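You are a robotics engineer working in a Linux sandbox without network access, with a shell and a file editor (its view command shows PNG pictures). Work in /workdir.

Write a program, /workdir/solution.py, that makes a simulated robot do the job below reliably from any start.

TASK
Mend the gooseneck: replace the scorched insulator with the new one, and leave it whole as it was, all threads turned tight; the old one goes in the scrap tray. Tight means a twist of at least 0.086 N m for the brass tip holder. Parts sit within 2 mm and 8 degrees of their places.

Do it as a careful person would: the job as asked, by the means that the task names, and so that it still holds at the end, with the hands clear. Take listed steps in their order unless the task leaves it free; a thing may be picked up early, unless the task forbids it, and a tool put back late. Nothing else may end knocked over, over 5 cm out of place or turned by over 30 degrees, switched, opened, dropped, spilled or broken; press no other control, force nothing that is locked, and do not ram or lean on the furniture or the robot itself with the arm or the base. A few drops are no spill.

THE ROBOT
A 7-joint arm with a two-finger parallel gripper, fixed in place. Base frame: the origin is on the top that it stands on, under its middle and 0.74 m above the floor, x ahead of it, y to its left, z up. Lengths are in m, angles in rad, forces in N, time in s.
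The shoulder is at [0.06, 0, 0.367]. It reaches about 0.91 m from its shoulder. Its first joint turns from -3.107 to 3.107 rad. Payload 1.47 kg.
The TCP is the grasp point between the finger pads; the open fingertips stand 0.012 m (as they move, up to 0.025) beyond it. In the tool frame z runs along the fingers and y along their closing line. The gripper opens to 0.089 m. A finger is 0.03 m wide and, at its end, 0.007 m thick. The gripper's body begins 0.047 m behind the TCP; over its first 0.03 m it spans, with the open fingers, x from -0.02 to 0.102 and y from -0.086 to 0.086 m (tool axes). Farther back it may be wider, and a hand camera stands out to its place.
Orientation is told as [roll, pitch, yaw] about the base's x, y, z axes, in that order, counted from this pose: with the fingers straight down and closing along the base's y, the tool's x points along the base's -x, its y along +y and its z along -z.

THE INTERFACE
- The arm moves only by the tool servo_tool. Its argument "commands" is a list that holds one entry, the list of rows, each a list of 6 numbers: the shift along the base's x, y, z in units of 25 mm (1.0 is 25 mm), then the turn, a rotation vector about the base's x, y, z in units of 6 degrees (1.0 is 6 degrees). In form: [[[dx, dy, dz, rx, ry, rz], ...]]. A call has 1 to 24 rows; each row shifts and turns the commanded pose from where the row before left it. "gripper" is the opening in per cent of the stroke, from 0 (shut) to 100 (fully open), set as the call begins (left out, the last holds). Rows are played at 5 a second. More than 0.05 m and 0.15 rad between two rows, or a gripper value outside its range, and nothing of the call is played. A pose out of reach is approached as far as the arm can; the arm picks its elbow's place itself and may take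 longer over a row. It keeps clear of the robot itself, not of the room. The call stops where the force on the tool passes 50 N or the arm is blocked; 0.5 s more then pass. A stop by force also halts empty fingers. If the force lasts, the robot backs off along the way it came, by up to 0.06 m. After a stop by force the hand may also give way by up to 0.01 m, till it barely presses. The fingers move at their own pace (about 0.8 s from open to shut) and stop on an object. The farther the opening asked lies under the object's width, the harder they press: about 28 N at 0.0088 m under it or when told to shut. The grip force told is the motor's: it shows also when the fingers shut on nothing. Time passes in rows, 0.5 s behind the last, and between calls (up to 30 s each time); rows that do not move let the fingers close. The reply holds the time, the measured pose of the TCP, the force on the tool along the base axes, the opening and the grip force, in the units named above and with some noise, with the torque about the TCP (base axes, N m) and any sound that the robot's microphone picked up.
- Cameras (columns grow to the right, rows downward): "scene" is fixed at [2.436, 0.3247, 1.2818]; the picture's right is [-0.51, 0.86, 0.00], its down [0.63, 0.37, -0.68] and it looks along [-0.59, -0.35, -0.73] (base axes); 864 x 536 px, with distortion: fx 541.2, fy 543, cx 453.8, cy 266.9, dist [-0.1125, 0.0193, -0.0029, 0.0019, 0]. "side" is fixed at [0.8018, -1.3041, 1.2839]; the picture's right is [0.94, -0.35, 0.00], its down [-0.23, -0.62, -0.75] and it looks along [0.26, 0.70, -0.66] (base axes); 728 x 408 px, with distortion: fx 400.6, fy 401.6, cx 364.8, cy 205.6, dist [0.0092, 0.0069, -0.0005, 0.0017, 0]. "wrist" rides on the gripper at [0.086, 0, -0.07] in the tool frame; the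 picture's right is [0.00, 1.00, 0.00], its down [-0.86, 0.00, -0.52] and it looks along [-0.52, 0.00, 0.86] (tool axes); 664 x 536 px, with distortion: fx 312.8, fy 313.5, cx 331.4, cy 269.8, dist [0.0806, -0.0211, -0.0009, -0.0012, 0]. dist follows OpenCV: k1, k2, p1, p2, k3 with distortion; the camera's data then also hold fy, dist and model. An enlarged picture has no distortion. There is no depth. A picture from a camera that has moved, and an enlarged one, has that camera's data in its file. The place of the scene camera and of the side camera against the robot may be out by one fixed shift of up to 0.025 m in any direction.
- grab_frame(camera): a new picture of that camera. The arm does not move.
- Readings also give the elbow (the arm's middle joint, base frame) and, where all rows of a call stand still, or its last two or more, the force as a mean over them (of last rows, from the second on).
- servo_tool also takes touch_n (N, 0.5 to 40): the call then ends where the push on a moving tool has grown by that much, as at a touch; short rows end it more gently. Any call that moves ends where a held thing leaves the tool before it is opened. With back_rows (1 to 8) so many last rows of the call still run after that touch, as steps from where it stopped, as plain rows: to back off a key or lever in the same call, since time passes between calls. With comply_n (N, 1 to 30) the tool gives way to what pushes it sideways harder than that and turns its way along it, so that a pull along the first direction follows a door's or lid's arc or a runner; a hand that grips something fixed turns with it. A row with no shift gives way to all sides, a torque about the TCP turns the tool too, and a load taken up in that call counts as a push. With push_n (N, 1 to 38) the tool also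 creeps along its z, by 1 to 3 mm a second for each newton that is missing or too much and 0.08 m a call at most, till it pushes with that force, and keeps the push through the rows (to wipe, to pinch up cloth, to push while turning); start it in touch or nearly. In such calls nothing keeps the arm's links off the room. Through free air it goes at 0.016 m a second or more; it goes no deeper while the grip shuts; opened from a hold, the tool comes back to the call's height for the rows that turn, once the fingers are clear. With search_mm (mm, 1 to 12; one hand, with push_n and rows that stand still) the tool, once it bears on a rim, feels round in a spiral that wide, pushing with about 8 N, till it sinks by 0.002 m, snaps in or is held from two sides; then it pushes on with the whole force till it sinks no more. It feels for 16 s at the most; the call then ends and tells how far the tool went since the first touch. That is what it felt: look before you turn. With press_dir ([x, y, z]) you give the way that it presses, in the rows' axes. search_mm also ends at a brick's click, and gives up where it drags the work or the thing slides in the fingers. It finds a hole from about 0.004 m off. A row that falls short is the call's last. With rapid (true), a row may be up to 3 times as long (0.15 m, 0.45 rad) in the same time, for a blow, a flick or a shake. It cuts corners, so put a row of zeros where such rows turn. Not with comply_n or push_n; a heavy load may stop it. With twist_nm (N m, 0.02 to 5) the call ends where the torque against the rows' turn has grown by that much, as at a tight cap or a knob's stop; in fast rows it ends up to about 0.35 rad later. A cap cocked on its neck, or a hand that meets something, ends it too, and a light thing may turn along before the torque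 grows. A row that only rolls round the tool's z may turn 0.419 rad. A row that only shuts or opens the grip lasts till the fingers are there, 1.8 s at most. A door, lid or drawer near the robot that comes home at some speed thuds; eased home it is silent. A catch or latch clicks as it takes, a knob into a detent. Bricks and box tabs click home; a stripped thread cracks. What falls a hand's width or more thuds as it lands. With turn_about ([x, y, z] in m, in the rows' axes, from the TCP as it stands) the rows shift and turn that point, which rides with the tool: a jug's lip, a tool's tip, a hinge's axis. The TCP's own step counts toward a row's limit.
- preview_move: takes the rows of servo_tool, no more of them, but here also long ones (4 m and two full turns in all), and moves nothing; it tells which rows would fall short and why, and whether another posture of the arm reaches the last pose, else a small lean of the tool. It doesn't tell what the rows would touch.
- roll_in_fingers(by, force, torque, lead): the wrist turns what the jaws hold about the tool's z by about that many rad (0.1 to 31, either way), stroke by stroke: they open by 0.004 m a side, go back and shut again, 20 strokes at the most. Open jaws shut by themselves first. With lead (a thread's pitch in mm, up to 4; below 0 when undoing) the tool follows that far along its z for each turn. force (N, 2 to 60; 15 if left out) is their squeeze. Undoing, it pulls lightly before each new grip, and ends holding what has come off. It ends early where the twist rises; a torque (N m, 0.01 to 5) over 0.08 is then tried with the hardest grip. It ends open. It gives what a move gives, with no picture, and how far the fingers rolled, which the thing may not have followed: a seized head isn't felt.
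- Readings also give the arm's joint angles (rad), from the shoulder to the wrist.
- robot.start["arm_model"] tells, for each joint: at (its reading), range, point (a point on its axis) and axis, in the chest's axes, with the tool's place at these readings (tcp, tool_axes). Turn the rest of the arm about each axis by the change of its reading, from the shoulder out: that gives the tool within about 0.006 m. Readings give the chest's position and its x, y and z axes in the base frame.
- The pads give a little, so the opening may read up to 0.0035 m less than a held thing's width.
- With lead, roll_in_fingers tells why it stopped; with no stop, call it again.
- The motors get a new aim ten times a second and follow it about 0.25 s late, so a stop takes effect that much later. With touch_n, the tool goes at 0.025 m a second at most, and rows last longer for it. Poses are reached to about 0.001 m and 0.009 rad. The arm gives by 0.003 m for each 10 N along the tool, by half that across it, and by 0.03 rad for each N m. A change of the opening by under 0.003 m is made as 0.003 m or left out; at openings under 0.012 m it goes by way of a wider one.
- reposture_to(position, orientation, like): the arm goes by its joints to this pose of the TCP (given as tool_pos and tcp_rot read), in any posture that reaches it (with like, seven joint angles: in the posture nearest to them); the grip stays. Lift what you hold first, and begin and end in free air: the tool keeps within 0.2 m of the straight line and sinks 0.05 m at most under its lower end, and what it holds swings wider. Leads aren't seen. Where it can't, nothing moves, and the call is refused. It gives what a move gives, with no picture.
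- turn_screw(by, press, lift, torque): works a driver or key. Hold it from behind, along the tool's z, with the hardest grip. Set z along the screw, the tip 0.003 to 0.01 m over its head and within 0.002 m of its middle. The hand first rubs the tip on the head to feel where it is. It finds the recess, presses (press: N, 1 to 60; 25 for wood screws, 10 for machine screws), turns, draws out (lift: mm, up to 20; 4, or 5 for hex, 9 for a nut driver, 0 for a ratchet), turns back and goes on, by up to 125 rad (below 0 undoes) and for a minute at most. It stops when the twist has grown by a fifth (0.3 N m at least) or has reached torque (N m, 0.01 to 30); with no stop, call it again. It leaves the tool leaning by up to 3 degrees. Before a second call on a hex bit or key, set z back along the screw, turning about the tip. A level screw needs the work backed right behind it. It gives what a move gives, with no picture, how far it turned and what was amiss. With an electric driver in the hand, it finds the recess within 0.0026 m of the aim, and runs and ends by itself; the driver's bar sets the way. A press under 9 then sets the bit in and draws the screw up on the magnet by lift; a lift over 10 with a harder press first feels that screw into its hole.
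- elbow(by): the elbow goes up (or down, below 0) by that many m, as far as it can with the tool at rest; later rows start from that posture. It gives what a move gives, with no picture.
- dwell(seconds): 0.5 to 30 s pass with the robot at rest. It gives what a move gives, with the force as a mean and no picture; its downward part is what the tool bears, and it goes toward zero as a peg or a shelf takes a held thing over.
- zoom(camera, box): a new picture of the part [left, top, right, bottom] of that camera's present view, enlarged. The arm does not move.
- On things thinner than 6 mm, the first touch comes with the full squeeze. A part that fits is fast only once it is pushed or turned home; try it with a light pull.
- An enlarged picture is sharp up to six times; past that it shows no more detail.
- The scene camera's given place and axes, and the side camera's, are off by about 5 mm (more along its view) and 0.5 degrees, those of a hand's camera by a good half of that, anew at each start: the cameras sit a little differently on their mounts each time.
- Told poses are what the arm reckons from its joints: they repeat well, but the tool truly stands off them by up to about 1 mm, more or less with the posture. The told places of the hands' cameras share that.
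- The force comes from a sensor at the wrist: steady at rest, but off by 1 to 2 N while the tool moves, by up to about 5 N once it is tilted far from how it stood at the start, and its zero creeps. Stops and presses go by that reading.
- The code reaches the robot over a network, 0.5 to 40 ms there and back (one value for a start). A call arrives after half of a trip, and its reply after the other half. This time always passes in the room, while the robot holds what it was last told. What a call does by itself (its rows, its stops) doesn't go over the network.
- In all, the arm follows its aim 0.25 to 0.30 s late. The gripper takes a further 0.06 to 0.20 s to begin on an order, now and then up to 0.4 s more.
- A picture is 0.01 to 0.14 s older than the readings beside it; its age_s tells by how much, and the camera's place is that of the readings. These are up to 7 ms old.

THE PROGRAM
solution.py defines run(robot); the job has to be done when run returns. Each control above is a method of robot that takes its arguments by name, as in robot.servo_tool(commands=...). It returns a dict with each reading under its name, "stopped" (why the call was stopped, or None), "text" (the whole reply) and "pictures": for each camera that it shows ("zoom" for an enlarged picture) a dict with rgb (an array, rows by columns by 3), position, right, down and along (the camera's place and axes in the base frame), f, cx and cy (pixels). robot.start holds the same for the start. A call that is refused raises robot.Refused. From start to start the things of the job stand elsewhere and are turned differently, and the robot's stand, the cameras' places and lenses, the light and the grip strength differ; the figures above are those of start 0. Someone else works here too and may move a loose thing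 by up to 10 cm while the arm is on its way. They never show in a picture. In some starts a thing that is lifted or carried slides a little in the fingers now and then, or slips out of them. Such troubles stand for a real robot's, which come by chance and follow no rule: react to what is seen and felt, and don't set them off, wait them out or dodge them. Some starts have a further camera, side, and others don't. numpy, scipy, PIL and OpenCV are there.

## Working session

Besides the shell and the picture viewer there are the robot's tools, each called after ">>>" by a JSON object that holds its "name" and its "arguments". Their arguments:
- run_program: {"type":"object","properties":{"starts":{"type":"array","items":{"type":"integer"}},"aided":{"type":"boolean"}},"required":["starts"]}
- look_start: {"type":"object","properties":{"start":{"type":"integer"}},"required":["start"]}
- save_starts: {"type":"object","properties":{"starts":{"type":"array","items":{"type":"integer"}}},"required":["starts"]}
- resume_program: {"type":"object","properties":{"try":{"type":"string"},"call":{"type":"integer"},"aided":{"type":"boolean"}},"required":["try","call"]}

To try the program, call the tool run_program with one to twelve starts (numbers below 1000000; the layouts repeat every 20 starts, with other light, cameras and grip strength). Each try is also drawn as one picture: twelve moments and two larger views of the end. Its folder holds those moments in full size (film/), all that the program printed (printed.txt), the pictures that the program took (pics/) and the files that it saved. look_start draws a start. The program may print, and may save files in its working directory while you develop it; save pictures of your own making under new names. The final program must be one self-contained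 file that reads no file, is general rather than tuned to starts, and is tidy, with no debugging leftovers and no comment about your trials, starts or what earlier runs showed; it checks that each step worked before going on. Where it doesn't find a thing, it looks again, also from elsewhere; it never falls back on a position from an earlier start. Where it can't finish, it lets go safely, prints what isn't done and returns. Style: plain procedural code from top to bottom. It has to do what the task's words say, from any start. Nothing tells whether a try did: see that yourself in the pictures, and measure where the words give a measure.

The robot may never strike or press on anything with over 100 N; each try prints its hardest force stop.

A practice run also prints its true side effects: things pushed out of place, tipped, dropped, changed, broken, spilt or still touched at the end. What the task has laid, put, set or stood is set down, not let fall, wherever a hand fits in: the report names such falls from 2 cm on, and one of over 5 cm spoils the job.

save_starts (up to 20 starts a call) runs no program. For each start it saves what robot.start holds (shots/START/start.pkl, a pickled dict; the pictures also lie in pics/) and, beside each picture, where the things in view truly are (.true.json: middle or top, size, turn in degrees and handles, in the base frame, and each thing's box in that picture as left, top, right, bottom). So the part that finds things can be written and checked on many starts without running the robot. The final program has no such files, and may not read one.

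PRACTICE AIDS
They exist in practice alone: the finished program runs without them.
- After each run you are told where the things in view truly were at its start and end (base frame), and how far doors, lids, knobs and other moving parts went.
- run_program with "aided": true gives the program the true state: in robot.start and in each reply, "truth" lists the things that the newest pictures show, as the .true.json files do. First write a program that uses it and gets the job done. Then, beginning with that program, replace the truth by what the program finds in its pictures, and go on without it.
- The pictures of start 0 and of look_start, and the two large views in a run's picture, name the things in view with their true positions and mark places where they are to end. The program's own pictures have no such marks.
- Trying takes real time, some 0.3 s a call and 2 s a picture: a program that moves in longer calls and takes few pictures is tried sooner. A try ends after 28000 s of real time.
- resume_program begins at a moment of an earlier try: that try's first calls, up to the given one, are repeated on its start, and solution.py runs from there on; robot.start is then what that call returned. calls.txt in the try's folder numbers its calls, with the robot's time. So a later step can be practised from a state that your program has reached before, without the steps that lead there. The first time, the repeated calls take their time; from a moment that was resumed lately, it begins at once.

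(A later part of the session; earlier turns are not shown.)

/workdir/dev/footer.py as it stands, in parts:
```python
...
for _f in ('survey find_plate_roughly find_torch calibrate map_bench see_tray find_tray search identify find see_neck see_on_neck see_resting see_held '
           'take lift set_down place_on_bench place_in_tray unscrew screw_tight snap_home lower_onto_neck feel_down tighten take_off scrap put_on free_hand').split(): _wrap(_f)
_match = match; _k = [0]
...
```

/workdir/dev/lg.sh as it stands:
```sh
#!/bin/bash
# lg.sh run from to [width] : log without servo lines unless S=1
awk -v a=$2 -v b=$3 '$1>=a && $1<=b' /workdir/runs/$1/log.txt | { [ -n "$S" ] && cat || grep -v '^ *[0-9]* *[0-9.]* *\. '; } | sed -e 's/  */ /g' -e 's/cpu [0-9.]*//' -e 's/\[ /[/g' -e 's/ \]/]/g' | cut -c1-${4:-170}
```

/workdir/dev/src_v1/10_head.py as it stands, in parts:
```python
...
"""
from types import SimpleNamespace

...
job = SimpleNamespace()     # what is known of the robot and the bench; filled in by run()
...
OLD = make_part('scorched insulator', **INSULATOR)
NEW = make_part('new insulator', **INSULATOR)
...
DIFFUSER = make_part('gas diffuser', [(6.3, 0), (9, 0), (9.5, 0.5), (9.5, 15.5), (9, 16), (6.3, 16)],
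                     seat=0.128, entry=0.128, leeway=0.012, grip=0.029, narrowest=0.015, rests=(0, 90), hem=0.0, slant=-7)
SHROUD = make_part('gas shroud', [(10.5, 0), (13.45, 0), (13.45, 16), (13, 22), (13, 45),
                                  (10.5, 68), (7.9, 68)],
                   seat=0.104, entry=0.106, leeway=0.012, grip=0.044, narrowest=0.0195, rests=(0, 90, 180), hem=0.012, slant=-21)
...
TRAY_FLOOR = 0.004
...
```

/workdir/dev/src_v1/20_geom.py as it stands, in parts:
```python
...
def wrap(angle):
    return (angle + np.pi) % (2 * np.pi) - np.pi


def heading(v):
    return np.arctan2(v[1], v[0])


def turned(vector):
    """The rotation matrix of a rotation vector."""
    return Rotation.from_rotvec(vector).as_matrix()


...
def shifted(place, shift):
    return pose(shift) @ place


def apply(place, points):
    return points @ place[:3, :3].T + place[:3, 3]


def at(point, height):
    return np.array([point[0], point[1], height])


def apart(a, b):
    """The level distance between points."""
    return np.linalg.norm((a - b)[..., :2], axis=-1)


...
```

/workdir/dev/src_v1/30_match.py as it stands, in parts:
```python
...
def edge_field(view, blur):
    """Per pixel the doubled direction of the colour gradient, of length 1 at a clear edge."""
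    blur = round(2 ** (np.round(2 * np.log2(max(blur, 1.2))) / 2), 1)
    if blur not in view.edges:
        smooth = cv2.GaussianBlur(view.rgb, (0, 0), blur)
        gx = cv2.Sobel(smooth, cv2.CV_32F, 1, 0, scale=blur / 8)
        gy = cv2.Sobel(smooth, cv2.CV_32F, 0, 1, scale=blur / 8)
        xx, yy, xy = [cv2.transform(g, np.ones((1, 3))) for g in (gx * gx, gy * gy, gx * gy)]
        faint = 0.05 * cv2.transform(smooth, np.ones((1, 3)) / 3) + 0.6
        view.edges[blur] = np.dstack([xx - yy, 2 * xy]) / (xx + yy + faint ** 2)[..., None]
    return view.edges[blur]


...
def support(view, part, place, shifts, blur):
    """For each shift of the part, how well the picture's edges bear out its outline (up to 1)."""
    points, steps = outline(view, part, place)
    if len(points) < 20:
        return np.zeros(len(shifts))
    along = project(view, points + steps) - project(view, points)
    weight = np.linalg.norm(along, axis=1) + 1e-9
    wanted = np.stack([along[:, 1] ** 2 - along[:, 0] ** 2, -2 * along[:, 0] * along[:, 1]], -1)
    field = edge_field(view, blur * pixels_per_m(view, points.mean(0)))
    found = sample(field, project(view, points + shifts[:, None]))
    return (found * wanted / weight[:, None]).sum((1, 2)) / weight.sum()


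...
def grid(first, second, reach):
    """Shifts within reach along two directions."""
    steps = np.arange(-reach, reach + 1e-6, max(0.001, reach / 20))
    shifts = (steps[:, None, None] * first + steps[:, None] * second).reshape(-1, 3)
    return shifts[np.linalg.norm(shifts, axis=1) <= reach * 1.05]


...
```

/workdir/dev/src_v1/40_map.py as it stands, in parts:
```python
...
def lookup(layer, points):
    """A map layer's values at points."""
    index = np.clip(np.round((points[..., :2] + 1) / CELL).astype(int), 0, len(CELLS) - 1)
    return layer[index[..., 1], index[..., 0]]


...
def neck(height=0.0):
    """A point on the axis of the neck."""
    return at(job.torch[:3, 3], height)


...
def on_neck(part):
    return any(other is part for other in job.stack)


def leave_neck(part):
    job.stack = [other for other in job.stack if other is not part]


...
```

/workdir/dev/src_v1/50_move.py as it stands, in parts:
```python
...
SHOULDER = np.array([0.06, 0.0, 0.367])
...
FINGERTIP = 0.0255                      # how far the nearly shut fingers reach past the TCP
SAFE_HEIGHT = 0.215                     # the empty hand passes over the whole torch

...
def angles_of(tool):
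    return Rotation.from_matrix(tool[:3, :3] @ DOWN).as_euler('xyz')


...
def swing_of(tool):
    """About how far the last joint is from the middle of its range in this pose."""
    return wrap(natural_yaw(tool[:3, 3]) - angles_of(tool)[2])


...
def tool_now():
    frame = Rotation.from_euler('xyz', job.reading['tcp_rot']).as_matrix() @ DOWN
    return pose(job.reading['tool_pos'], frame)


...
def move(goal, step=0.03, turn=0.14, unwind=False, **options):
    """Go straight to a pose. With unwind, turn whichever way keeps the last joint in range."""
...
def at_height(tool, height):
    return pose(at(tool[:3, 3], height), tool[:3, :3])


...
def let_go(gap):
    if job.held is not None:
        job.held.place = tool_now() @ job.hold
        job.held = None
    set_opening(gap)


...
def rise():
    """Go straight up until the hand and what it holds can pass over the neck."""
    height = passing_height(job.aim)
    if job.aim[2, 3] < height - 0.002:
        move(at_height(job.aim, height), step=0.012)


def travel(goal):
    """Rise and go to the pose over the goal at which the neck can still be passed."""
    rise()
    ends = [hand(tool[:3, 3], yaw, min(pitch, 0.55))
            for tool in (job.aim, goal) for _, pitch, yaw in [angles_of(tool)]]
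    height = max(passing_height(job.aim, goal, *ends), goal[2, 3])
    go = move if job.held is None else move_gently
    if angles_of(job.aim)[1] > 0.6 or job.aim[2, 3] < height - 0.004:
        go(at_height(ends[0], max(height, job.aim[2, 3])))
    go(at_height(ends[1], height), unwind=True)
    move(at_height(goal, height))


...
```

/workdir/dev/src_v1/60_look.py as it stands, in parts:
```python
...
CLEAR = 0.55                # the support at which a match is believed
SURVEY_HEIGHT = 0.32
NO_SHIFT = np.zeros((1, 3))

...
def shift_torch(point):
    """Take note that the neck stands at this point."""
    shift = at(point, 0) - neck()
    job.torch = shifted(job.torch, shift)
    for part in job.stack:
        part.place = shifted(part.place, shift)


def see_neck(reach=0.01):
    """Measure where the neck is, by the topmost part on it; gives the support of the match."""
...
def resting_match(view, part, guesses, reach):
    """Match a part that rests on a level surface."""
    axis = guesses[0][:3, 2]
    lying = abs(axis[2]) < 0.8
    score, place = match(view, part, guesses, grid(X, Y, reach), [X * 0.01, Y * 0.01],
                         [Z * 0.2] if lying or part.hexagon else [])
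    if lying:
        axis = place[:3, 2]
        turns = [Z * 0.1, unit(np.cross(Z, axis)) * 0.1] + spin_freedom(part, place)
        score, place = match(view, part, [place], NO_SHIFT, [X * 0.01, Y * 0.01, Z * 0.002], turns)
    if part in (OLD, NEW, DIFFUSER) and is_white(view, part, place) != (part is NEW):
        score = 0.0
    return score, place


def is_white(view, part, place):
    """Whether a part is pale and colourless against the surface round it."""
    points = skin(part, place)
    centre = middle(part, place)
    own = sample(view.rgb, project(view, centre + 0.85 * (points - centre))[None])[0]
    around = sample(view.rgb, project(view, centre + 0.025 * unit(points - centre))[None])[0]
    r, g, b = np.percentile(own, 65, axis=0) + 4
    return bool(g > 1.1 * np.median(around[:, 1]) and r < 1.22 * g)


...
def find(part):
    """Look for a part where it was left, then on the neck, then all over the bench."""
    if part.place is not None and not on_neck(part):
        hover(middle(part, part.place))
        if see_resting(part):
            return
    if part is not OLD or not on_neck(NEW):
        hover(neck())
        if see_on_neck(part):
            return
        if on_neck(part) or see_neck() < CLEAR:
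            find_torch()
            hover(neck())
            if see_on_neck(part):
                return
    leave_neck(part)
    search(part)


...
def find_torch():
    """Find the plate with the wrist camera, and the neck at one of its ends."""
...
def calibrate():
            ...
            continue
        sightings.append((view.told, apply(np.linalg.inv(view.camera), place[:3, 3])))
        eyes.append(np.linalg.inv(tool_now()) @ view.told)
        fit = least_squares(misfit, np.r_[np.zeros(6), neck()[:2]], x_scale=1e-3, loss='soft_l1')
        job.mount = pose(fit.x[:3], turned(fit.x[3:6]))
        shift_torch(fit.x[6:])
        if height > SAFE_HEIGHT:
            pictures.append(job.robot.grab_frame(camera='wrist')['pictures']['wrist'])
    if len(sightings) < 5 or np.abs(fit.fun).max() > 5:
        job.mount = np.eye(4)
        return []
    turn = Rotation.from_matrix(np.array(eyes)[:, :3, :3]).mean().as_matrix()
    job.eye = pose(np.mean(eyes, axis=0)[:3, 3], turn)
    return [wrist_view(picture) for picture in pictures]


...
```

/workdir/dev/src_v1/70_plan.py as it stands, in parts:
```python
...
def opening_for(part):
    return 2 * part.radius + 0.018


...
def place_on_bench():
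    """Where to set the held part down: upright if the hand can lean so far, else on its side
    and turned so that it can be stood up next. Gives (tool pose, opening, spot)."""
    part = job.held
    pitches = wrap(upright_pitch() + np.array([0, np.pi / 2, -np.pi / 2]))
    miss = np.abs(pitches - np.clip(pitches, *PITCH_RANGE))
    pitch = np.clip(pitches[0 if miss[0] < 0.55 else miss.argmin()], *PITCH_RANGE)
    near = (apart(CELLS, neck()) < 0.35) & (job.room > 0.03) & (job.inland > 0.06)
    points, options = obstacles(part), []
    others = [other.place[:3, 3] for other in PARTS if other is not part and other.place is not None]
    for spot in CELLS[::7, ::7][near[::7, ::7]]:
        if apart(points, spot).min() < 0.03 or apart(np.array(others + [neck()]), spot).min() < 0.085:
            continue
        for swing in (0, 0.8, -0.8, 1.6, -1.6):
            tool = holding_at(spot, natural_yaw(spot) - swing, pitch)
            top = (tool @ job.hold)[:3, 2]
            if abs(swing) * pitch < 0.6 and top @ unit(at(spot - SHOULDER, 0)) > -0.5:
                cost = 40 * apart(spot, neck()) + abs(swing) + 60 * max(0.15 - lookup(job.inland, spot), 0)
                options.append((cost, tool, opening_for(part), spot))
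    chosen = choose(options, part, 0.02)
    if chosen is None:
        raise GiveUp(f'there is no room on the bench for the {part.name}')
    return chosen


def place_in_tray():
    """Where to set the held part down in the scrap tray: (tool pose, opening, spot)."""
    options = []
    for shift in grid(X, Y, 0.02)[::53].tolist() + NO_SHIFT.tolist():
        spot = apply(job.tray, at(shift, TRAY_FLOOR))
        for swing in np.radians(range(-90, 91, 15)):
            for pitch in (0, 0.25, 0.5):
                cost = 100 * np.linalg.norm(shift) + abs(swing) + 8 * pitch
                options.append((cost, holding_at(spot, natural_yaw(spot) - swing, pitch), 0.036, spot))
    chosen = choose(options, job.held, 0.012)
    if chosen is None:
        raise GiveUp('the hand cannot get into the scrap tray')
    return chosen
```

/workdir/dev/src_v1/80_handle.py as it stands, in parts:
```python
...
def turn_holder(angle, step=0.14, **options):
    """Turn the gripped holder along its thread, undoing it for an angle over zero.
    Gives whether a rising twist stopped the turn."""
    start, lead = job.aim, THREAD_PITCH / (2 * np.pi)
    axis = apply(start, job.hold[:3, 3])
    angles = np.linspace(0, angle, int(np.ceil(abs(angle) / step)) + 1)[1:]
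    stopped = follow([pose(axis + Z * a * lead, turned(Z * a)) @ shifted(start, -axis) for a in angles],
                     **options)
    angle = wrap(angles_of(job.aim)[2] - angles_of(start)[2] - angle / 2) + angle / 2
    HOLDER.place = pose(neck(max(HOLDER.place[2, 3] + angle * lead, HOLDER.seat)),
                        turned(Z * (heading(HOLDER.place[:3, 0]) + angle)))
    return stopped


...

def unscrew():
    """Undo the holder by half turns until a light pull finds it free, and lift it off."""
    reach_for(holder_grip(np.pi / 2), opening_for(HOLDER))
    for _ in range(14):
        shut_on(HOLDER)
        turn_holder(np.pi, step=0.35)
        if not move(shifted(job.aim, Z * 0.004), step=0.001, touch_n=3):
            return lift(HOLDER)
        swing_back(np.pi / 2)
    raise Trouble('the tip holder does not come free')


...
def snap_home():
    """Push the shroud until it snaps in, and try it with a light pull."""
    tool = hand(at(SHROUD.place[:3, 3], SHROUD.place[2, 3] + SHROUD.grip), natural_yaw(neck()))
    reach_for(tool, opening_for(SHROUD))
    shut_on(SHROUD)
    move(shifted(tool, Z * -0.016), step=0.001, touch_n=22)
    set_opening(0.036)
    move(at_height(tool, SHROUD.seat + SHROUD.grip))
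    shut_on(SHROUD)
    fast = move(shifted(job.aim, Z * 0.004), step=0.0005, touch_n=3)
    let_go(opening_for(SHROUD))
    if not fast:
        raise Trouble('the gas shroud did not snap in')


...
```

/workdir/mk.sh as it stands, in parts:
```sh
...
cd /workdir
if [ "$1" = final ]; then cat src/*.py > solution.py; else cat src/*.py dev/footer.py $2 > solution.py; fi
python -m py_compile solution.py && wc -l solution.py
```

View /workdir/pics/m.png

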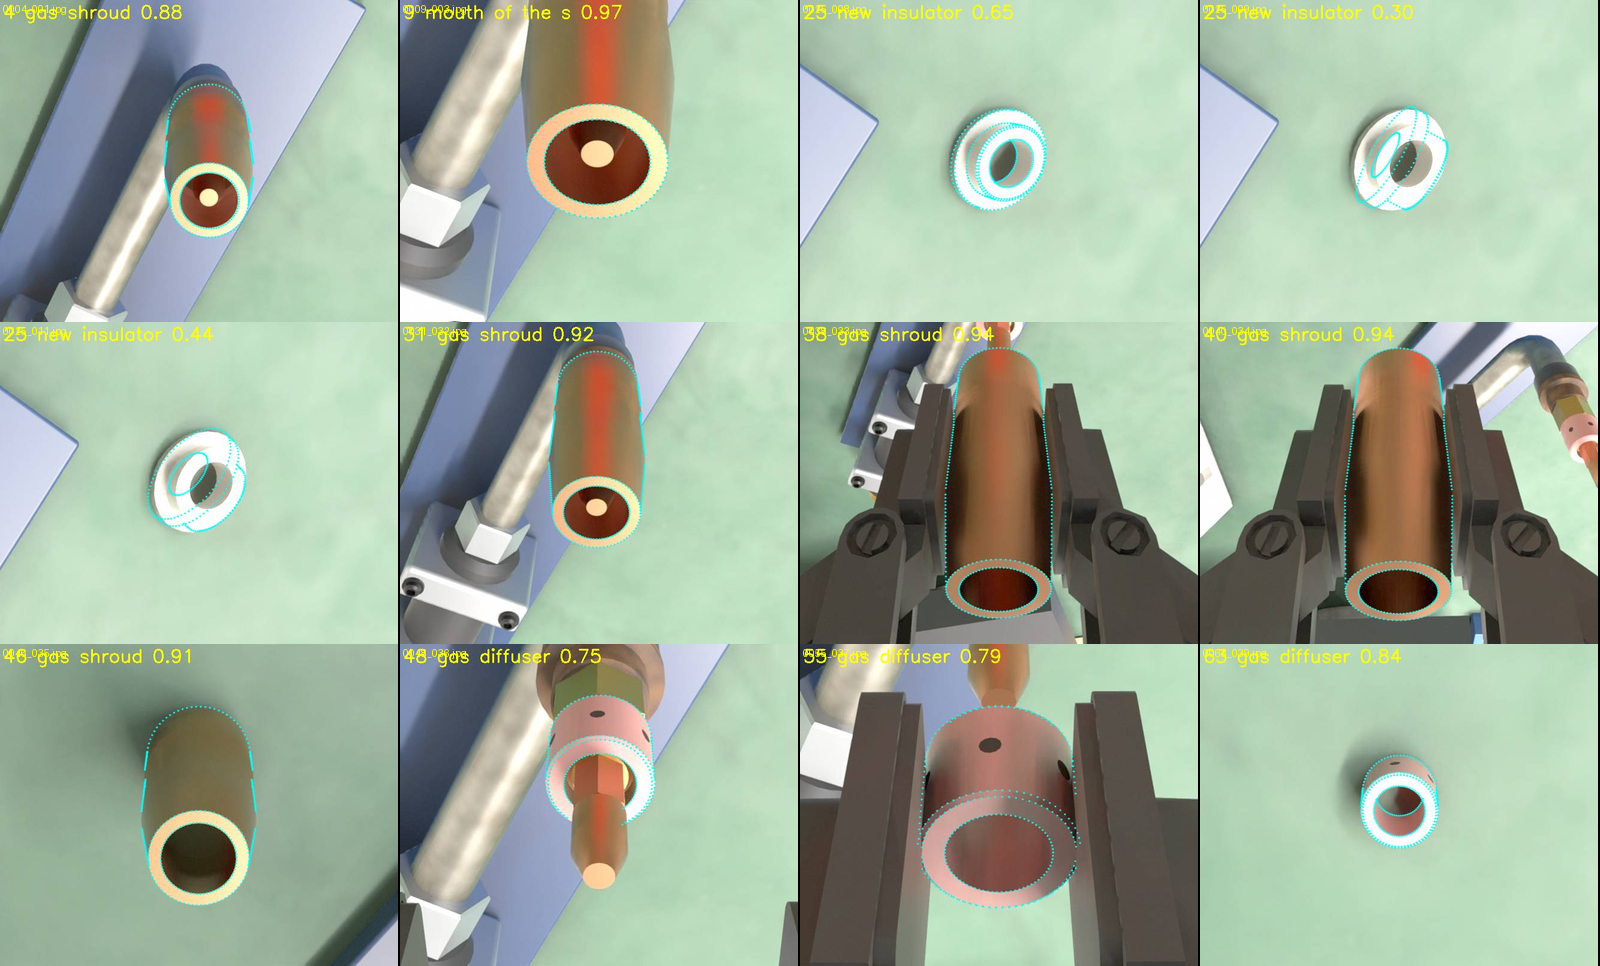

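```bash
cd /workdir && python - <<'E'
import re
def sub(f,a,b):
    s=open('src/'+f).read(); assert s.count(a)==1,(f,a,s.count(a)); open('src/'+f,'w').write(s.replace(a,b))
# washed-out credit
sub('30_match.py','''    """Per pixel the doubled direction of the colour gradient, of length 1 at a clear edge."""''',
 '''    """Per pixel the doubled direction of the colour gradient, of length 1 at a clear edge,
    and whether the picture is so washed out there that it could hide an edge."""''')
sub('30_match.py','''        view.edges[blur] = np.dstack([xx - yy, 2 * xy]) / (xx + yy + faint ** 2)[..., None]
''','''        total = xx + yy + faint ** 2
        view.edges[blur] = np.dstack([(xx - yy) / total, 2 * xy / total, smooth.min(2) > 248])
''')
sub('30_match.py','''    wanted = np.stack([along[:, 1] ** 2 - along[:, 0] ** 2, -2 * along[:, 0] * along[:, 1]], -1)
''','''    wanted = np.stack([along[:, 1] ** 2 - along[:, 0] ** 2, -2 * along[:, 0] * along[:, 1],
                       0.3 * weight ** 2], -1)
''')
# colour
sub('60_look.py',"if part in (OLD, NEW, DIFFUSER) and is_white","if part in (OLD, NEW) and is_white")
sub('60_look.py',"return bool(g > 1.1 * np.median(around[:, 1]) and r < 1.22 * g)","return bool(g > 0.95 * np.median(around[:, 1]) and r < 1.16 * g)")
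# calibration
sub('60_look.py',"np.abs(fit.fun).max() > 5","np.abs(fit.fun).max() > 12")
# lost part
sub('60_look.py','''        if on_neck(part) or see_neck() < CLEAR:
            find_torch()
''','''        stack = job.stack
        leave_neck(part)
        if see_neck() < CLEAR:
            job.stack = stack
            find_torch()
''')
# pull test
sub('80_handle.py','''def unscrew():''','''def comes_away():
    """Pull lightly on what the fingers are shut on; gives whether it follows."""
    start = last = tool_now()[2, 3]
    while (move(at_height(job.aim, start + 0.004), step=0.0008, touch_n=3)
           and tool_now()[2, 3] > last + 0.0005):
        last = tool_now()[2, 3]
    return tool_now()[2, 3] > start + 0.002


def unscrew():''')
sub('80_handle.py','''        if not move(shifted(job.aim, Z * 0.004), step=0.001, touch_n=3):
''','''        if comes_away():
''')
sub('80_handle.py','''    fast = move(shifted(job.aim, Z * 0.004), step=0.0005, touch_n=3)
    let_go(opening_for(SHROUD))
    if not fast:
''','''    loose = comes_away()
    let_go(opening_for(SHROUD))
    if loose:
''')
sub('80_handle.py','''    angle = wrap(angles_of(job.aim)[2] - angles_of(start)[2] - angle / 2) + angle / 2
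''','''    angle = wrap(angles_of(job.aim)[2] - angles_of(start)[2] - angle / 2) + angle / 2
    if abs(angle) > 2.7:    # the thread has drawn the hand round its true axis
        shift_torch(neck() + (tool_now()[:3, 3] - axis - turned(Z * angle) @ (start[:3, 3] - axis)) / 2)
''')
# posture
sub('50_move.py','''def travel(goal):
    """Rise and go to the pose over the goal at which the neck can still be passed."""
    rise()
''','''def straighten_arm():
    """Bring the elbow back over the arm, from where it cannot drift into the joints' limits."""
    move(at_height(job.aim, max(job.aim[2, 3], SURVEY_HEIGHT)))
    like = [heading(job.aim[:3, 3] - SHOULDER), 0.3, 0, 1.8, 0, 1.1, swing_of(job.aim)]
    try:
        job.reading = job.robot.reposture_to(position=job.reading['tool_pos'],
                                             orientation=job.reading['tcp_rot'], like=like)
    except job.robot.Refused:
        job.reading = job.robot.elbow(by=0.3)
    job.aim = tool_now()


def travel(goal):
    """Rise and go to the pose over the goal at which the neck can still be passed."""
    rise()
    if job.held is None and abs(job.reading['joint angles'][2]) > 0.95:
        straighten_arm()
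''')
sub('50_move.py','''SAFE_HEIGHT = 0.215 ''','''SURVEY_HEIGHT = 0.32
SAFE_HEIGHT = 0.215 ''')
sub('60_look.py','''SURVEY_HEIGHT = 0.32
''','')
sub('70_plan.py','''                cost = 40 * apart(spot, neck()) + abs(swing) + 60 * max(0.15 - lookup(job.inland, spot), 0)
''','''                cramped = max(0.15 - lookup(job.inland, spot), 0) + max(0.45 - apart(spot, SHOULDER), 0)
                cost = 40 * apart(spot, neck()) + abs(swing) + 60 * cramped
''')
sub('70_plan.py','''    for shift in grid(X, Y, 0.02)[::53].tolist() + NO_SHIFT.tolist():
        spot = apply(job.tray, at(shift, TRAY_FLOOR))
''','''    for shift in product((-0.02, -0.01, 0, 0.01, 0.02), (-0.01, 0, 0.01)):
        spot = apply(job.tray, at(shift, TRAY_FLOOR))
''')
sub('10_head.py','from types import','from itertools import product\nfrom types import')
s=open('dev/footer.py').read().replace("'take lift set_down","'straighten_arm comes_away take lift set_down"); open('dev/footer.py','w').write(s)
E
./mk.sh dev
```

```text
1471 solution.py
```

>>> {"name": "run_program", "arguments": {"starts": [15,5,11,13,18,19], "aided": true}}

```text
start 15: the program ran to its end; ended at 523 s after 296 calls; force stops 0; side effects: none; picture: runs/027_start15/film.png
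truly, at the start (base frame, m): new insulator middle [0.478, 0.18, 0.007], turned -105.0 degrees; copper gas shroud middle [0.53, 0.276, 0.138], turned -175.0 degrees; scorched insulator middle [0.53, 0.276, 0.107], turned -175.0 degrees; scrap tray top [0.672, 0.361, 0.004], turned 45.0 degrees; torch gooseneck middle [0.431, 0.267, 0.061], turned -175.0 degrees; fittings pack middle [0.212, -0.057, 0.013], turned 131.0 degrees
truly, at the end (base frame, m): new insulator middle [0.53, 0.276, 0.107], turned -123.0 degrees; brass tip holder middle [0.53, 0.276, 0.142], turned 40.0 degrees; copper gas shroud middle [0.53, 0.276, 0.138], turned -175.0 degrees; scorched insulator middle [0.672, 0.362, 0.011], turned 123.0 degrees; scrap tray top [0.672, 0.361, 0.004], turned 45.0 degrees; scrap tray middle [0.672, 0.361, 0.015], turned 45.0 degrees; torch gooseneck middle [0.43, 0.267, 0.061], turned -175.0 degrees
truly, parts that move: brown mailer right inner wall turns from 90 (shut) to 0 (open) degrees: 0 at the start, 0 to 0 on the way, 0 at the end
The gooseneck is mended.

start 5: the program ran to its end; ended at 521 s after 297 calls; force stops 0; side effects: none; picture: runs/027_start5/film.png
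truly, at the start (base frame, m): new insulator middle [0.287, 0.509, 0.007], turned -73.0 degrees; brass tip holder middle [0.18, 0.52, 0.142], turned -130.0 degrees; copper gas shroud middle [0.18, 0.52, 0.138], turned -130.0 degrees; scorched insulator middle [0.18, 0.52, 0.107], turned -130.0 degrees; scrap tray top [0.22, 0.68, 0.004], turned 90.0 degrees; torch gooseneck middle [0.116, 0.443, 0.061], turned -130.0 degrees; leaflet middle [-0.191, 0.522, 0.133], turned 90.0 degrees
truly, at the end (base frame, m): new insulator middle [0.181, 0.519, 0.107], turned -95.0 degrees; brass tip holder middle [0.181, 0.519, 0.142], turned 26.0 degrees; copper gas shroud middle [0.181, 0.519, 0.138], turned -127.0 degrees; scorched insulator middle [0.222, 0.669, 0.011], turned 157.0 degrees; scrap tray top [0.22, 0.68, 0.004], turned 90.0 degrees; scrap tray middle [0.22, 0.68, 0.015], turned 90.0 degrees; torch gooseneck middle [0.116, 0.443, 0.061], turned -130.0 degrees
truly, parts that move: brown mailer right inner wall turns from 90 (shut) to 0 (open) degrees: 0 at the start, 0 to 0 on the way, 0 at the end
The gooseneck is mended.

start 11: the program ran to its end; ended at 535 s after 305 calls; force stops 0; side effects: none; picture: runs/027_start11/film.png
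truly, at the start (base frame, m): new insulator middle [0.473, 0.096, 0.007], turned -99.0 degrees; brass tip holder middle [0.53, 0.276, 0.142], turned -175.0 degrees; copper gas shroud middle [0.53, 0.276, 0.138], turned -175.0 degrees; scorched insulator middle [0.53, 0.276, 0.107], turned -175.0 degrees; scrap tray top [0.672, 0.361, 0.004], turned 45.0 degrees; torch gooseneck middle [0.431, 0.267, 0.061], turned -175.0 degrees
truly, at the end (base frame, m): new insulator middle [0.53, 0.276, 0.107], turned -129.0 degrees; brass tip holder middle [0.53, 0.276, 0.142], turned 38.0 degrees; copper gas shroud middle [0.53, 0.276, 0.138], turned -175.0 degrees; scorched insulator middle [0.671, 0.359, 0.011], turned 122.0 degrees; scrap tray top [0.672, 0.361, 0.004], turned 45.0 degrees; scrap tray middle [0.672, 0.361, 0.015], turned 45.0 degrees; torch gooseneck middle [0.431, 0.267, 0.061], turned -175.0 degrees
truly, parts that move: brown mailer right inner wall turns from 90 (shut) to 0 (open) degrees: 0 at the start, 0 to 0 on the way, 0 at the end; brown mailer right wall top turns from 90 (shut) to 0 (open) degrees: 0 at the start, 0 to 0 on the way, 0 at the end; brown mailer right front ear turns from 90 (shut) to 0 (open) degrees: -0 at the start, -0 to -0 on the way, -0 at the end; brown mailer right outer wall turns from 90 (shut) to 0 (open) degrees: 0 at the start, 0 to 0 on the way, 0 at the end
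Trying again: the gas shroud is no longer where it was.
The gooseneck is mended.

start 13: the program ran to its end; ended at 576 s after 324 calls; force stops 0; side effects: none; picture: runs/027_start13/film.png
truly, at the start (base frame, m): new insulator middle [0.248, 0.349, 0.007], turned -121.0 degrees; copper gas shroud middle [0.23, 0.52, 0.138], turned -130.0 degrees; scorched insulator middle [0.23, 0.52, 0.107], turned -130.0 degrees; scrap tray top [0.27, 0.68, 0.004], turned 90.0 degrees; leaflet middle [-0.149, 0.518, 0.133], turned 96.0 degrees
truly, at the end (base frame, m): new insulator middle [0.23, 0.52, 0.107], turned -142.0 degrees; brass tip holder middle [0.23, 0.52, 0.142], turned 81.0 degrees; copper gas shroud middle [0.23, 0.52, 0.138], turned -123.0 degrees; scorched insulator middle [0.271, 0.68, 0.011], turned -171.0 degrees; scrap tray top [0.27, 0.68, 0.004], turned 90.0 degrees; scrap tray middle [0.27, 0.68, 0.015], turned 90.0 degrees; torch gooseneck middle [0.166, 0.443, 0.061], turned -130.0 degrees
truly, parts that move: brown mailer right inner wall turns from 90 (shut) to 0 (open) degrees: 0 at the start, 0 to 0 on the way, 0 at the end; brown mailer right wall top turns from 90 (shut) to 0 (open) degrees: 0 at the start, 0 to 0 on the way, 0 at the end; brown mailer right outer wall turns from 90 (shut) to 0 (open) degrees: 0 at the start, 0 to 0 on the way, 0 at the end; brown mailer right back ear turns from 90 (shut) to 0 (open) degrees: 0 at the start, 0 to 0 on the way, 0 at the end; brown mailer right front ear turns from 90 (shut) to 0 (open) degrees: -0 at the start, -0 to -0 on the way, -0 at the end
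Trying again: the gas shroud slipped out of the fingers.
Trying again: the tip holder slipped out of the fingers.
The gooseneck is mended.

start 18: the program ran to its end; ended at 558 s after 305 calls; force stops 0; side effects: none; picture: runs/027_start18/film.png
truly, at the start (base frame, m): new insulator middle [0.358, 0.156, 0.007], turned -116.0 degrees; copper gas shroud middle [0.53, 0.276, 0.138], turned -175.0 degrees; scorched insulator middle [0.53, 0.276, 0.107], turned -175.0 degrees; scrap tray top [0.672, 0.361, 0.004], turned 45.0 degrees; fittings pack middle [0.212, -0.057, 0.013], turned 131.0 degrees
truly, at the end (base frame, m): new insulator middle [0.53, 0.276, 0.107], turned -138.0 degrees; brass tip holder middle [0.53, 0.276, 0.142], turned 40.0 degrees; copper gas shroud middle [0.53, 0.276, 0.138], turned -163.0 degrees; scorched insulator middle [0.672, 0.362, 0.011], turned 123.0 degrees; scrap tray top [0.672, 0.361, 0.004], turned 45.0 degrees; scrap tray middle [0.672, 0.361, 0.015], turned 45.0 degrees; torch gooseneck middle [0.43, 0.267, 0.061], turned -175.0 degrees
truly, parts that move: brown mailer right inner wall turns from 90 (shut) to 0 (open) degrees: 0 at the start, 0 to 0 on the way, 0 at the end; brown mailer right back ear turns from 90 (shut) to 0 (open) degrees: 0 at the start, 0 to 0 on the way, 0 at the end; brown mailer right outer wall turns from 90 (shut) to 0 (open) degrees: 0 at the start, 0 to 0 on the way, 0 at the end; brown mailer right front ear turns from 90 (shut) to 0 (open) degrees: -0 at the start, -0 to -0 on the way, -0 at the end
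Trying again: the gas shroud slipped out of the fingers.
The gooseneck is mended.

start 19: the program ran to its end; ended at 552 s after 305 calls; force stops 0; side effects: none; picture: runs/027_start19/film.png
truly, at the start (base frame, m): new insulator middle [0.406, 0.045, 0.007], turned -150.0 degrees; brass tip holder middle [0.53, 0.205, 0.142], turned -175.0 degrees; copper gas shroud middle [0.53, 0.205, 0.138], turned -175.0 degrees; scorched insulator middle [0.53, 0.205, 0.107], turned -175.0 degrees; scrap tray top [0.672, 0.29, 0.004], turned 45.0 degrees; leaflet middle [0.279, 0.411, 0.133], turned 47.0 degrees; torch gooseneck middle [0.431, 0.196, 0.061], turned -175.0 degrees
truly, at the end (base frame, m): new insulator middle [0.531, 0.205, 0.107], turned -165.0 degrees; brass tip holder middle [0.53, 0.205, 0.142], turned 34.0 degrees; copper gas shroud middle [0.53, 0.205, 0.138], turned -172.0 degrees; scorched insulator middle [0.675, 0.292, 0.011], turned 126.0 degrees; scrap tray top [0.672, 0.29, 0.004], turned 45.0 degrees; scrap tray middle [0.672, 0.29, 0.015], turned 45.0 degrees; torch gooseneck middle [0.431, 0.196, 0.061], turned -175.0 degrees
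truly, parts that move: brown mailer right inner wall turns from 90 (shut) to 0 (open) degrees: 0 at the start, 0 to 0 on the way, 0 at the end; brown mailer right wall top turns from 90 (shut) to 0 (open) degrees: 0 at the start, 0 to 0 on the way, 0 at the end; brown mailer right outer wall turns from 90 (shut) to 0 (open) degrees: 0 at the start, 0 to 0 on the way, 0 at the end; brown mailer right back ear turns from 90 (shut) to 0 (open) degrees: 0 at the start, 0 to 0 on the way, 0 at the end; brown mailer right front ear turns from 90 (shut) to 0 (open) degrees: -0 at the start, -0 to -0 on the way, -0 at the end
The gooseneck is mended.
```

```bash
cd /workdir && grep -n "PRINT\|MOVED\|thud\|straighten" runs/027_start13/log.txt runs/027_start18/log.txt runs/027_start11/log.txt runs/027_start15/log.txt | sed -e 's/  */ /g' -e 's/runs.027_//' -e 's/log.txt:[0-9]*://' | cut -c1-200
```

```text
start13/ 33 39.2 PRINT Trying again: the gas shroud slipped out of the fingers.
start13/ 120 193.4 MOVED brass tip holder [0.231, 0.52, 0.147] -> [0.231, 0.521, 0.151] tilt 0
start13/ 150 255.5 MOVED scorched insulator [0.271, 0.68, 0.014] -> [0.271, 0.68, 0.011] tilt 0
start13/ 186 318.5 PRINT Trying again: the tip holder slipped out of the fingers.
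start13/ 321 571.4 PRINT The gooseneck is mended.
start18/ 0 0.0 straighten_arm
start18/ 37 47.3 PRINT Trying again: the gas shroud slipped out of the fingers.
start18/ 120 202.7 MOVED brass tip holder [0.53, 0.275, 0.147] -> [0.53, 0.276, 0.151] tilt 0
start18/ 150 263.8 MOVED scorched insulator [0.671, 0.363, 0.014] -> [0.672, 0.362, 0.011] tilt 0
start18/ 177 317.7 straighten_arm
start18/ 203 366.0 MOVED brass tip holder [0.557, 0.256, 0.163] -> [0.53, 0.276, 0.146] tilt 0
start18/ 302 553.3 PRINT The gooseneck is mended.
start11/ 107 174.4 MOVED brass tip holder [0.531, 0.276, 0.148] -> [0.531, 0.276, 0.152] tilt 0
start11/ 115 194.4 straighten_arm
start11/ 139 238.3 MOVED scorched insulator [0.671, 0.36, 0.014] -> [0.671, 0.359, 0.011] tilt 0
start11/ 193 332.6 MOVED brass tip holder [0.559, 0.255, 0.164] -> [0.53, 0.276, 0.146] tilt 0
start11/ 259 463.7 PRINT Trying again: the gas shroud is no longer where it was.
start11/ 302 530.8 PRINT The gooseneck is mended.
start15/ 0 0.0 straighten_arm
start15/ 110 185.2 MOVED brass tip holder [0.53, 0.276, 0.148] -> [0.53, 0.276, 0.152] tilt 0
start15/ 142 247.1 MOVED scorched insulator [0.671, 0.363, 0.014] -> [0.672, 0.362, 0.011] tilt 0
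start15/ 272 494.1 MOVED copper gas shroud [0.53, 0.276, 0.148] -> [0.53, 0.276, 0.14] tilt 0
start15/ 293 518.8 PRINT The gooseneck is mended.
```

```bash
cd /workdir && S=1 dev/lg.sh 027_start13 27 43 230; echo; S=1 dev/lg.sh 027_start13 180 196 230; echo;  S=1 dev/lg.sh 027_start18 33 46 230
```

```text
 27 29.2 match gas shroud 0.93 <[0.2292 0.5199 0.1038] z[-0. 0. 1.] x-110>
 27 29.2 = see_on_neck True at <[0.2292 0.52 0.104] z[0. 0. 1.] x-110> ERR [-0.8 0. 0.] tilt 0 yaw -130.0 
 27 29.2 take gas shroud
 28 30.1 . 1 p [0.2283, 0.5199, 0.2144] r [-0.002, 0.002, -1.909] F [0.4, 0.1, 0.2] Tz 0.0 g 0.0888 j7 -0.091 
 29 31.5 . 1 {'gripper': 50.6} p [0.2283, 0.5198, 0.2143] r [-0.002, 0.002, -1.909] F [0.3, 0.2, 0.1] Tz 0.0 g 0.0456 j7 -0.091 
 30 34.7 . 4 {'touch_n': 5} p [0.2291, 0.5205, 0.1485] r [0.002, -0.005, -1.911] F [0.6, 0.2, -0.2] Tz 0.01 g 0.0456 j7 -0.117 
 31 35.8 . 1 {'gripper': 0.0} p [0.2297, 0.5202, 0.1485] r [0.004, -0.005, -1.913] F [1.7, -0.4, 0.1] Tz -0.02 g 0.0264 j7 -0.115 
 31 35.8 lift gas shroud
 32 37.6 . 6 {'touch_n': 20} p [0.2291, 0.5208, 0.1597] r [0.002, -0.005, -1.911] F [0.2, -0.2, -1.4] Tz 0.0 g 0.0264 j7 -0.11 pop
 33 39.2 . 6 p [0.2291, 0.5202, 0.2224] r [0.002, -0.005, -1.911] F [0.2, 0.0, 0.0] Tz 0.0 g 0.0 j7 -0.084 ST row 6: the held thing left th 
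 33 39.2 PRINT Trying again: the gas shroud slipped out of the fingers.
 33 39.2 free_hand
 34 40.3 . 1 {'gripper': 33.8} p [0.2291, 0.5202, 0.2223] r [0.002, -0.005, -1.911] F [0.2, 0.3, -0.1] Tz 0.0 g 0.03 j7 -0.084 
 35 42.3 . 0 {'seconds': 1.5} p [0.2291, 0.5202, 0.2223] r [0.002, -0.005, -1.911] F [0.2, 0.2, -0.1] Tz 0.0 g 0.03 j7 -0.084 
 35 42.3 take_off gas shroud
 35 42.3 find gas shroud
 36 43.2 . 1 p [0.2291, 0.5194, 0.2152] r [-0.002, 0.0, -1.885] F [0.2, -0.5, -0.1] Tz 0.01 g 0.03 j7 -0.115 
 36 43.2 see_on_neck gas shroud
 37 43.2 match gas shroud 0.90 <[0.2294 0.5196 0.1048] z[-0. -0. 1.] x-108>
 37 43.2 = see_on_neck True at <[0.2292 0.5188 0.104] z[0. 0. 1.] x-108> ERR [-0.8 -1.2 -2.] tilt 0 yaw -132.0 
 37 43.2 take gas shroud
 38 44.1 . 1 p [0.2294, 0.5187, 0.2153] r [-0.002, 0.002, -1.885] F [0.2, 0.2, -0.2] Tz 0.01 g 0.03 j7 -0.115 
 39 45.3 . 1 {'gripper': 50.6} p [0.2294, 0.5187, 0.2153] r [-0.002, 0.002, -1.885] F [0.0, 0.3, 0.1] Tz 0.01 g 0.0447 j7 -0.115 
 40 48.5 . 4 {'touch_n': 5} p [0.2287, 0.5183, 0.1481] r [-0.002, 0.002, -1.885] F [0.0, -0.2, 0.1] Tz 0.0 g 0.0447 j7 -0.143 
 41 50.2 . 1 {'gripper': 0.0} p [0.2292, 0.5186, 0.1482] r [0.002, -0.003, -1.885] F [1.1, -1.0, 0.5] Tz -0.01 g 0.0267 j7 -0.14 
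 41 50.2 lift gas shroud
 42 52.0 . 6 {'touch_n': 20} p [0.2283, 0.5185, 0.1596] r [0.0, -0.003, -1.885] F [0.4, 0.0, -1.1] Tz 0.01 g 0.0267 j7 -0.134 
 43 53.7 . 6 p [0.2287, 0.5182, 0.2258] r [0.0, -0.003, -1.885] F [0.1, 0.0, -1.3] Tz 0.02 g 0.0219 j7 -0.094 
 43 53.7 see_held

 180 304.7 . 12 p [0.2808, 0.4273, 0.2153] r [-0.007, 0.0, 2.621] F [-0.1, -0.1, -0.1] Tz 0.01 g 0.0453 j7 1.518 
 181 305.9 . 1 {'gripper': 39.4} p [0.2808, 0.4273, 0.2152] r [-0.007, 0.0, 2.621] F [0.1, 0.0, -0.2] Tz 0.01 g 0.0351 j7 1.517 
 182 313.9 . 10 {'touch_n': 5} p [0.2808, 0.4285, 0.0282] r [-0.002, 0.002, 2.637] F [0.0, 0.2, -0.1] Tz 0.01 g 0.0351 j7 1.274 
 182 313.9 see_resting tip holder
 183 313.9 match tip holder 0.67 <[0.2808 0.4277 0.] z[0. 0. 1.] x-89>
 183 313.9 = see_resting True at <[0.2808 0.4277 0.] z[0. 0. 1.] x-89> ERR [-0.2 -0.3 0.] tilt 0 yaw -119.0 
 184 315.4 . 1 {'gripper': 0.0} p [0.2807, 0.4284, 0.0281] r [-0.002, 0.002, 2.637] F [0.0, 0.2, -0.2] Tz 0.02 g 0.0168 j7 1.274 
 184 315.4 lift tip holder
 185 317.1 . 6 {'touch_n': 20} p [0.2809, 0.428, 0.0396] r [-0.002, 0.002, 2.637] F [0.1, 0.1, -0.7] Tz 0.0 g 0.0168 j7 1.285 
 186 318.5 . 11 p [0.2803, 0.4277, 0.0918] r [-0.002, 0.002, 2.637] F [0.0, 0.1, -0.3] Tz 0.01 g 0.0 j7 1.346 ST row 5: the held thing left th 
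 186 318.5 PRINT Trying again: the tip holder slipped out of the fingers.
 186 318.5 free_hand
 187 319.6 . 1 {'gripper': 33.8} p [0.2804, 0.4278, 0.0918] r [-0.002, 0.002, 2.637] F [0.2, 0.3, 0.0] Tz 0.01 g 0.03 j7 1.347 
 188 322.4 . 11 p [0.2804, 0.4274, 0.2147] r [-0.003, 0.002, 2.637] F [0.2, 0.2, -0.3] Tz 0.01 g 0.03 j7 1.504 
 189 324.4 . 0 {'seconds': 1.5} p [0.2804, 0.4276, 0.2149] r [-0.002, 0.002, 2.637] F [0.3, 0.0, -0.3] Tz 0.01 g 0.03 j7 1.506 
 189 324.4 put_on tip holder
 189 324.4 find tip holder
 190 327.5 . 13 p [0.2299, 0.5202, 0.2148] r [0.004, -0.002, -1.888] F [0.2, 0.1, 0.0] Tz 0.01 g 0.03 j7 -0.049 
 190 327.5 see_on_neck tip holder
 191 327.5 match tip holder 0.18 <[0.2269 0.5248 0.1144] z[-0.01 -0.01 1.] x-103>
 191 327.5 match tip holder 0.16 <[0.2293 0.5236 0.118] z[0.02 0.01 1.] x-54>
 191 327.5 = see_on_neck False 
 191 327.5 see_neck
 192 327.5 match new insulator 0.82 <[0.2295 0.5202 0.1] z[0. 0. 1.] x-108>
 192 327.5 = see_neck 0.822 neck [0.2293 0.5199] yaw -130.5 TRUE -130.0 [0.23, 0.52, 0.107] 
 192 327.5 search tip holder
 193 329.7 . 4 p [0.2295, 0.5197, 0.32] r [0.004, 0.0, -1.89] F [0.0, 0.0, -0.3] Tz 0.01 g 0.03 j7 -0.023 
 194 330.7 . 2 p [0.1904, 0.4741, 0.3198] r [0.004, 0.004, -1.84] F [-0.2, 0.1, -0.1] Tz 0.01 g 0.03 j7 -0.003 
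 195 330.7 identify tip holder [0.2799 0.4262 0.01]
 196 330.7 match tip holder 0.67 <[0.2781 0.4291 0.] z[0. 0. 1.] x-45>
 196 330.7 match tip holder 0.21 <[0.2742 0.4387 0.0097] z[0.39 -0.92 -0.09] x32>
 196 330.7 match tip holder 0.21 <[0.2745 0.4384 0.0089] z[0.39 -0.92 -0.06] x29>
 196 330.7 = identify (0.671, <[0.2781 0.4291 0.] z[0. 0. 1.] x-45>) 
 196 330.7 identify tip holder [0.1781 0.5963 0.01]

 33 39.1 . 1 {'gripper': 50.6} p [0.5298, 0.276, 0.2151] r [-0.005, 0.002, -2.609] F [0.3, 0.0, 0.1] Tz 0.01 g 0.0451 j7 0.115 
 34 42.4 . 4 {'touch_n': 5} p [0.5308, 0.2761, 0.1488] r [0.007, -0.005, -2.609] F [0.2, -0.4, 0.1] Tz 0.0 g 0.0451 j7 0.162 
 35 43.5 . 1 {'gripper': 0.0} p [0.5304, 0.2761, 0.1488] r [0.007, -0.005, -2.611] F [0.5, -1.5, 0.1] Tz 0.0 g 0.0266 j7 0.164 
 35 43.5 lift gas shroud
 36 45.5 . 6 {'touch_n': 20} p [0.5304, 0.2766, 0.1598] r [0.007, -0.005, -2.609] F [-0.1, -0.3, -1.2] Tz -0.01 g 0.0266 j7 0.157 pop
 37 47.3 . 6 p [0.5299, 0.2758, 0.2262] r [0.007, -0.003, -2.609] F [-0.1, 0.1, -0.2] Tz -0.01 g 0.0 j7 0.117 ST row 6: the held thing left th 
 37 47.3 PRINT Trying again: the gas shroud slipped out of the fingers.
 37 47.3 free_hand
 38 48.5 . 1 {'gripper': 33.8} p [0.5299, 0.2758, 0.226] r [0.007, -0.005, -2.609] F [-0.1, 0.2, -0.4] Tz -0.02 g 0.03 j7 0.117 
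 39 50.5 . 0 {'seconds': 1.5} p [0.5299, 0.2758, 0.226] r [0.007, -0.005, -2.609] F [0.0, 0.1, -0.3] Tz -0.01 g 0.03 j7 0.117 
 39 50.5 take_off gas shroud
 39 50.5 find gas shroud
 40 51.3 . 1 p [0.5307, 0.276, 0.2153] r [0.004, 0.004, -2.611] F [-0.3, 0.2, 0.0] Tz 0.0 g 0.03 j7 0.12 
 40 51.3 see_on_neck gas shroud
 41 51.3 match gas shroud 0.90 <[0.5301 0.2757 0.1056] z[0. 0. 1.] x-150>
 41 51.3 = see_on_neck True at <[0.5301 0.2757 0.1056] z[0. 0. 1.] x-150> ERR [0.2 -0.3 -0.4] tilt 0 yaw -160.0 
 41 51.3 take gas shroud
 42 52.5 . 1 {'gripper': 50.6} p [0.5306, 0.276, 0.2152] r [-0.005, 0.0, -2.611] F [-0.2, -0.2, -0.2] Tz 0.0 g 0.0448 j7 0.112 
 43 55.7 . 4 {'touch_n': 5} p [0.5294, 0.2756, 0.149] r [0.004, 0.001, -2.611] F [-0.2, -0.2, 0.1] Tz 0.0 g 0.0448 j7 0.157 
 44 57.1 . 1 {'gripper': 0.0} p [0.5293, 0.2756, 0.1489] r [0.004, 0.001, -2.611] F [-0.3, -0.2, 0.1] Tz 0.0 g 0.0263 j7 0.159 
 44 57.1 lift gas shroud
 45 58.9 . 6 {'touch_n': 20} p [0.5297, 0.2758, 0.1614] r [0.004, 0.001, -2.611] F [-0.2, -0.2, -1.3] Tz 0.0 g 0.0263 j7 0.15 
 46 60.7 . 6 p [0.5299, 0.2753, 0.2258] r [0.004, 0.0, -2.611] F [0.0, 0.4, -1.6] Tz 0.0 g 0.0263 j7 0.112 
 46 60.7 see_held
```

```bash
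cd /workdir && S=1 dev/lg.sh 027_start13 43 54 200; for r in 13 18 11 15 5 19; do echo $r; grep "= comes_away\|'touch_n': 3}" runs/027_start$r/log.txt | grep -c "ST row"; grep -A1 "gripper': 0.0" runs/027_start$r/log.txt | grep " \. 9 " | sed -e 's/.* F \(\[[^]]*\]\).*/\1/' | tr '\n' ' '; echo; done
```

```text
 43 53.7 . 6 p [0.2287, 0.5182, 0.2258] r [0.0, -0.003, -1.885] F [0.1, 0.0, -1.3] Tz 0.02 g 0.0219 j7 -0.094 
 43 53.7 see_held
 44 53.7 match gas shroud 0.15 <[0.229 0.5193 0.1785] z[0.01 0.01 1.] x-108>
 45 53.7 match gas shroud 0.89 <[0.2298 0.5189 0.1423] z[-0.01 0.01 1.] x-108>
 45 53.7 = see_held True hold <[0.0011 0.0009 0.0837] z[0. -0.02 -1.] x-180> at <[0.2298 0.5188 0.1421] z[-0.01 0.01 1.] x-108> ERR [-0.6 -0.8 -0.9] tilt 1 yaw -122.0 
 45 53.7 place_on_bench
 45 53.7 = place_on_bench (<[0.1754 0.5946 0.0839] z[0. 0. -1.] x79>, 0.045, [0.176 0.596 0.]) 
 45 53.7 set_down <[0.1754 0.5946 0.0839] z[0. 0. -1.] x79> 0.045 [0.176 0.596 0.]
 46 56.3 . 4 p [0.2285, 0.5186, 0.2663] r [0.0, -0.002, -1.885] F [0.5, 0.0, -1.0] Tz 0.0 g 0.0219 j7 -0.089 
 47 60.6 . 5 {'touch_n': 5} p [0.1748, 0.5947, 0.2653] r [0.0, 0.003, -1.764] F [0.1, 0.0, -1.2] Tz 0.01 g 0.0219 j7 -0.087 
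 47 60.6 see_held
 48 60.6 match gas shroud 0.90 <[0.1756 0.596 0.182] z[-0.02 0.01 1.] x-101>
 48 60.6 = see_held True hold <[0.0012 0.0011 0.0834] z[0.01 -0.02 -1.] x-180> at <[0.1761 0.5959 0.1819] z[-0.02 0.01 1.] x-101> ERR [-0.5 -0.8 -0.1] tilt 1 yaw -115.0 
 49 68.1 . 9 {'touch_n': 5} p [0.1749, 0.5949, 0.0954] r [0.0, 0.003, -1.764] F [0.1, 0.0, -1.3] Tz 0.02 g 0.0219 j7 -0.133 
 50 70.8 . 12 {'touch_n': 3} p [0.1751, 0.5953, 0.0832] r [-0.001, 0.005, -1.764] F [0.1, -0.2, 0.1] Tz 0.01 g 0.0219 j7 -0.134 ST row 11: the force on the tool 
 51 72.0 . 1 {'gripper': 50.6} p [0.1751, 0.5953, 0.0831] r [-0.001, 0.005, -1.764] F [0.0, 0.0, -0.2] Tz 0.01 g 0.0444 j7 -0.134 
 52 74.8 . 11 p [0.1746, 0.5942, 0.2148] r [-0.001, 0.005, -1.764] F [0.5, -0.2, -0.6] Tz 0.01 g 0.0444 j7 -0.086 
 52 74.8 find gas shroud
 53 75.5 . 1 p [0.1756, 0.5963, 0.2153] r [-0.001, 0.005, -1.764] F [0.2, 0.4, -0.2] Tz 0.01 g 0.0444 j7 -0.087 
 53 75.5 see_resting gas shroud
 54 75.5 match gas shroud 0.90 <[0.1761 0.5966 0.] z[0. 0. 1.] x-101>
 54 75.5 = see_resting True at <[0.1761 0.5966 0.] z[0. 0. 1.] x-101> ERR [-0.9 -0.4 -0.] tilt 0 yaw -115.0 
 54 75.5 take_off gas diffuser
 54 75.5 find gas diffuser
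13
13
[0.2, -2.8, -0.3] [0.7, 1.5, -1.9] [0.3, 0.0, 0.0] [1.4, -3.0, 0.0] [0.8, 0.0, 0.0] [0.1, -0.1, 0.0] [-0.3, -3.9, 0.1] [1.3, -0.2, 0.2] [-1.5, 0.5, -0.1] 
18
13
[0.7, 0.4, -0.6] [0.3, -0.1, 0.1] [0.7, 0.3, -0.4] [0.9, 0.5, -0.4] [-0.6, -0.5, -0.1] [-0.3, -0.3, -0.6] [-2.6, -2.4, 0.0] [0.4, -0.3, -0.4] [-0.2, -0.2, -0.6] 
11
13
[-2.6, -0.7, -0.1] [0.0, 2.2, -0.4] [-2.9, -2.2, 2.1] [-4.6, -0.7, 0.2] [-4.2, -1.5, 1.6] [-4.2, -0.2, 0.6] [-0.1, 3.0, -2.8] [-3.5, -2.4, 1.3] [0.0, 0.1, 0.0] 
15
13
[0.3, 0.6, 0.1] [-2.3, 1.0, 0.2] [-2.7, -0.7, 0.8] [-2.8, -2.3, 0.1] [-0.1, -0.1, 0.2] [-0.6, 0.1, 0.4] [-2.5, 1.5, 0.6] [0.8, -0.9, 0.5] [0.7, 0.2, 0.1] 
5
13
[-2.0, 1.7, 0.0] [-0.8, 0.2, 0.5] [-1.4, -3.1, -0.2] [-1.6, 0.8, 0.1] [-1.0, -2.0, -0.2] [-0.3, -3.6, 1.9] [-0.2, -3.2, 1.2] [0.6, -0.1, 0.0] [-0.2, -0.9, -0.1] 
19
13
[1.1, 2.0, 0.1] [0.7, -0.3, -0.1] [-4.3, -0.7, 1.4] [0.1, -1.2, 0.2] [0.3, -0.8, 0.3] [-3.4, -0.5, 0.3] [-1.6, -2.3, 0.7] [-2.0, -2.9, 0.0] [0.0, -0.2, 0.4] 
```

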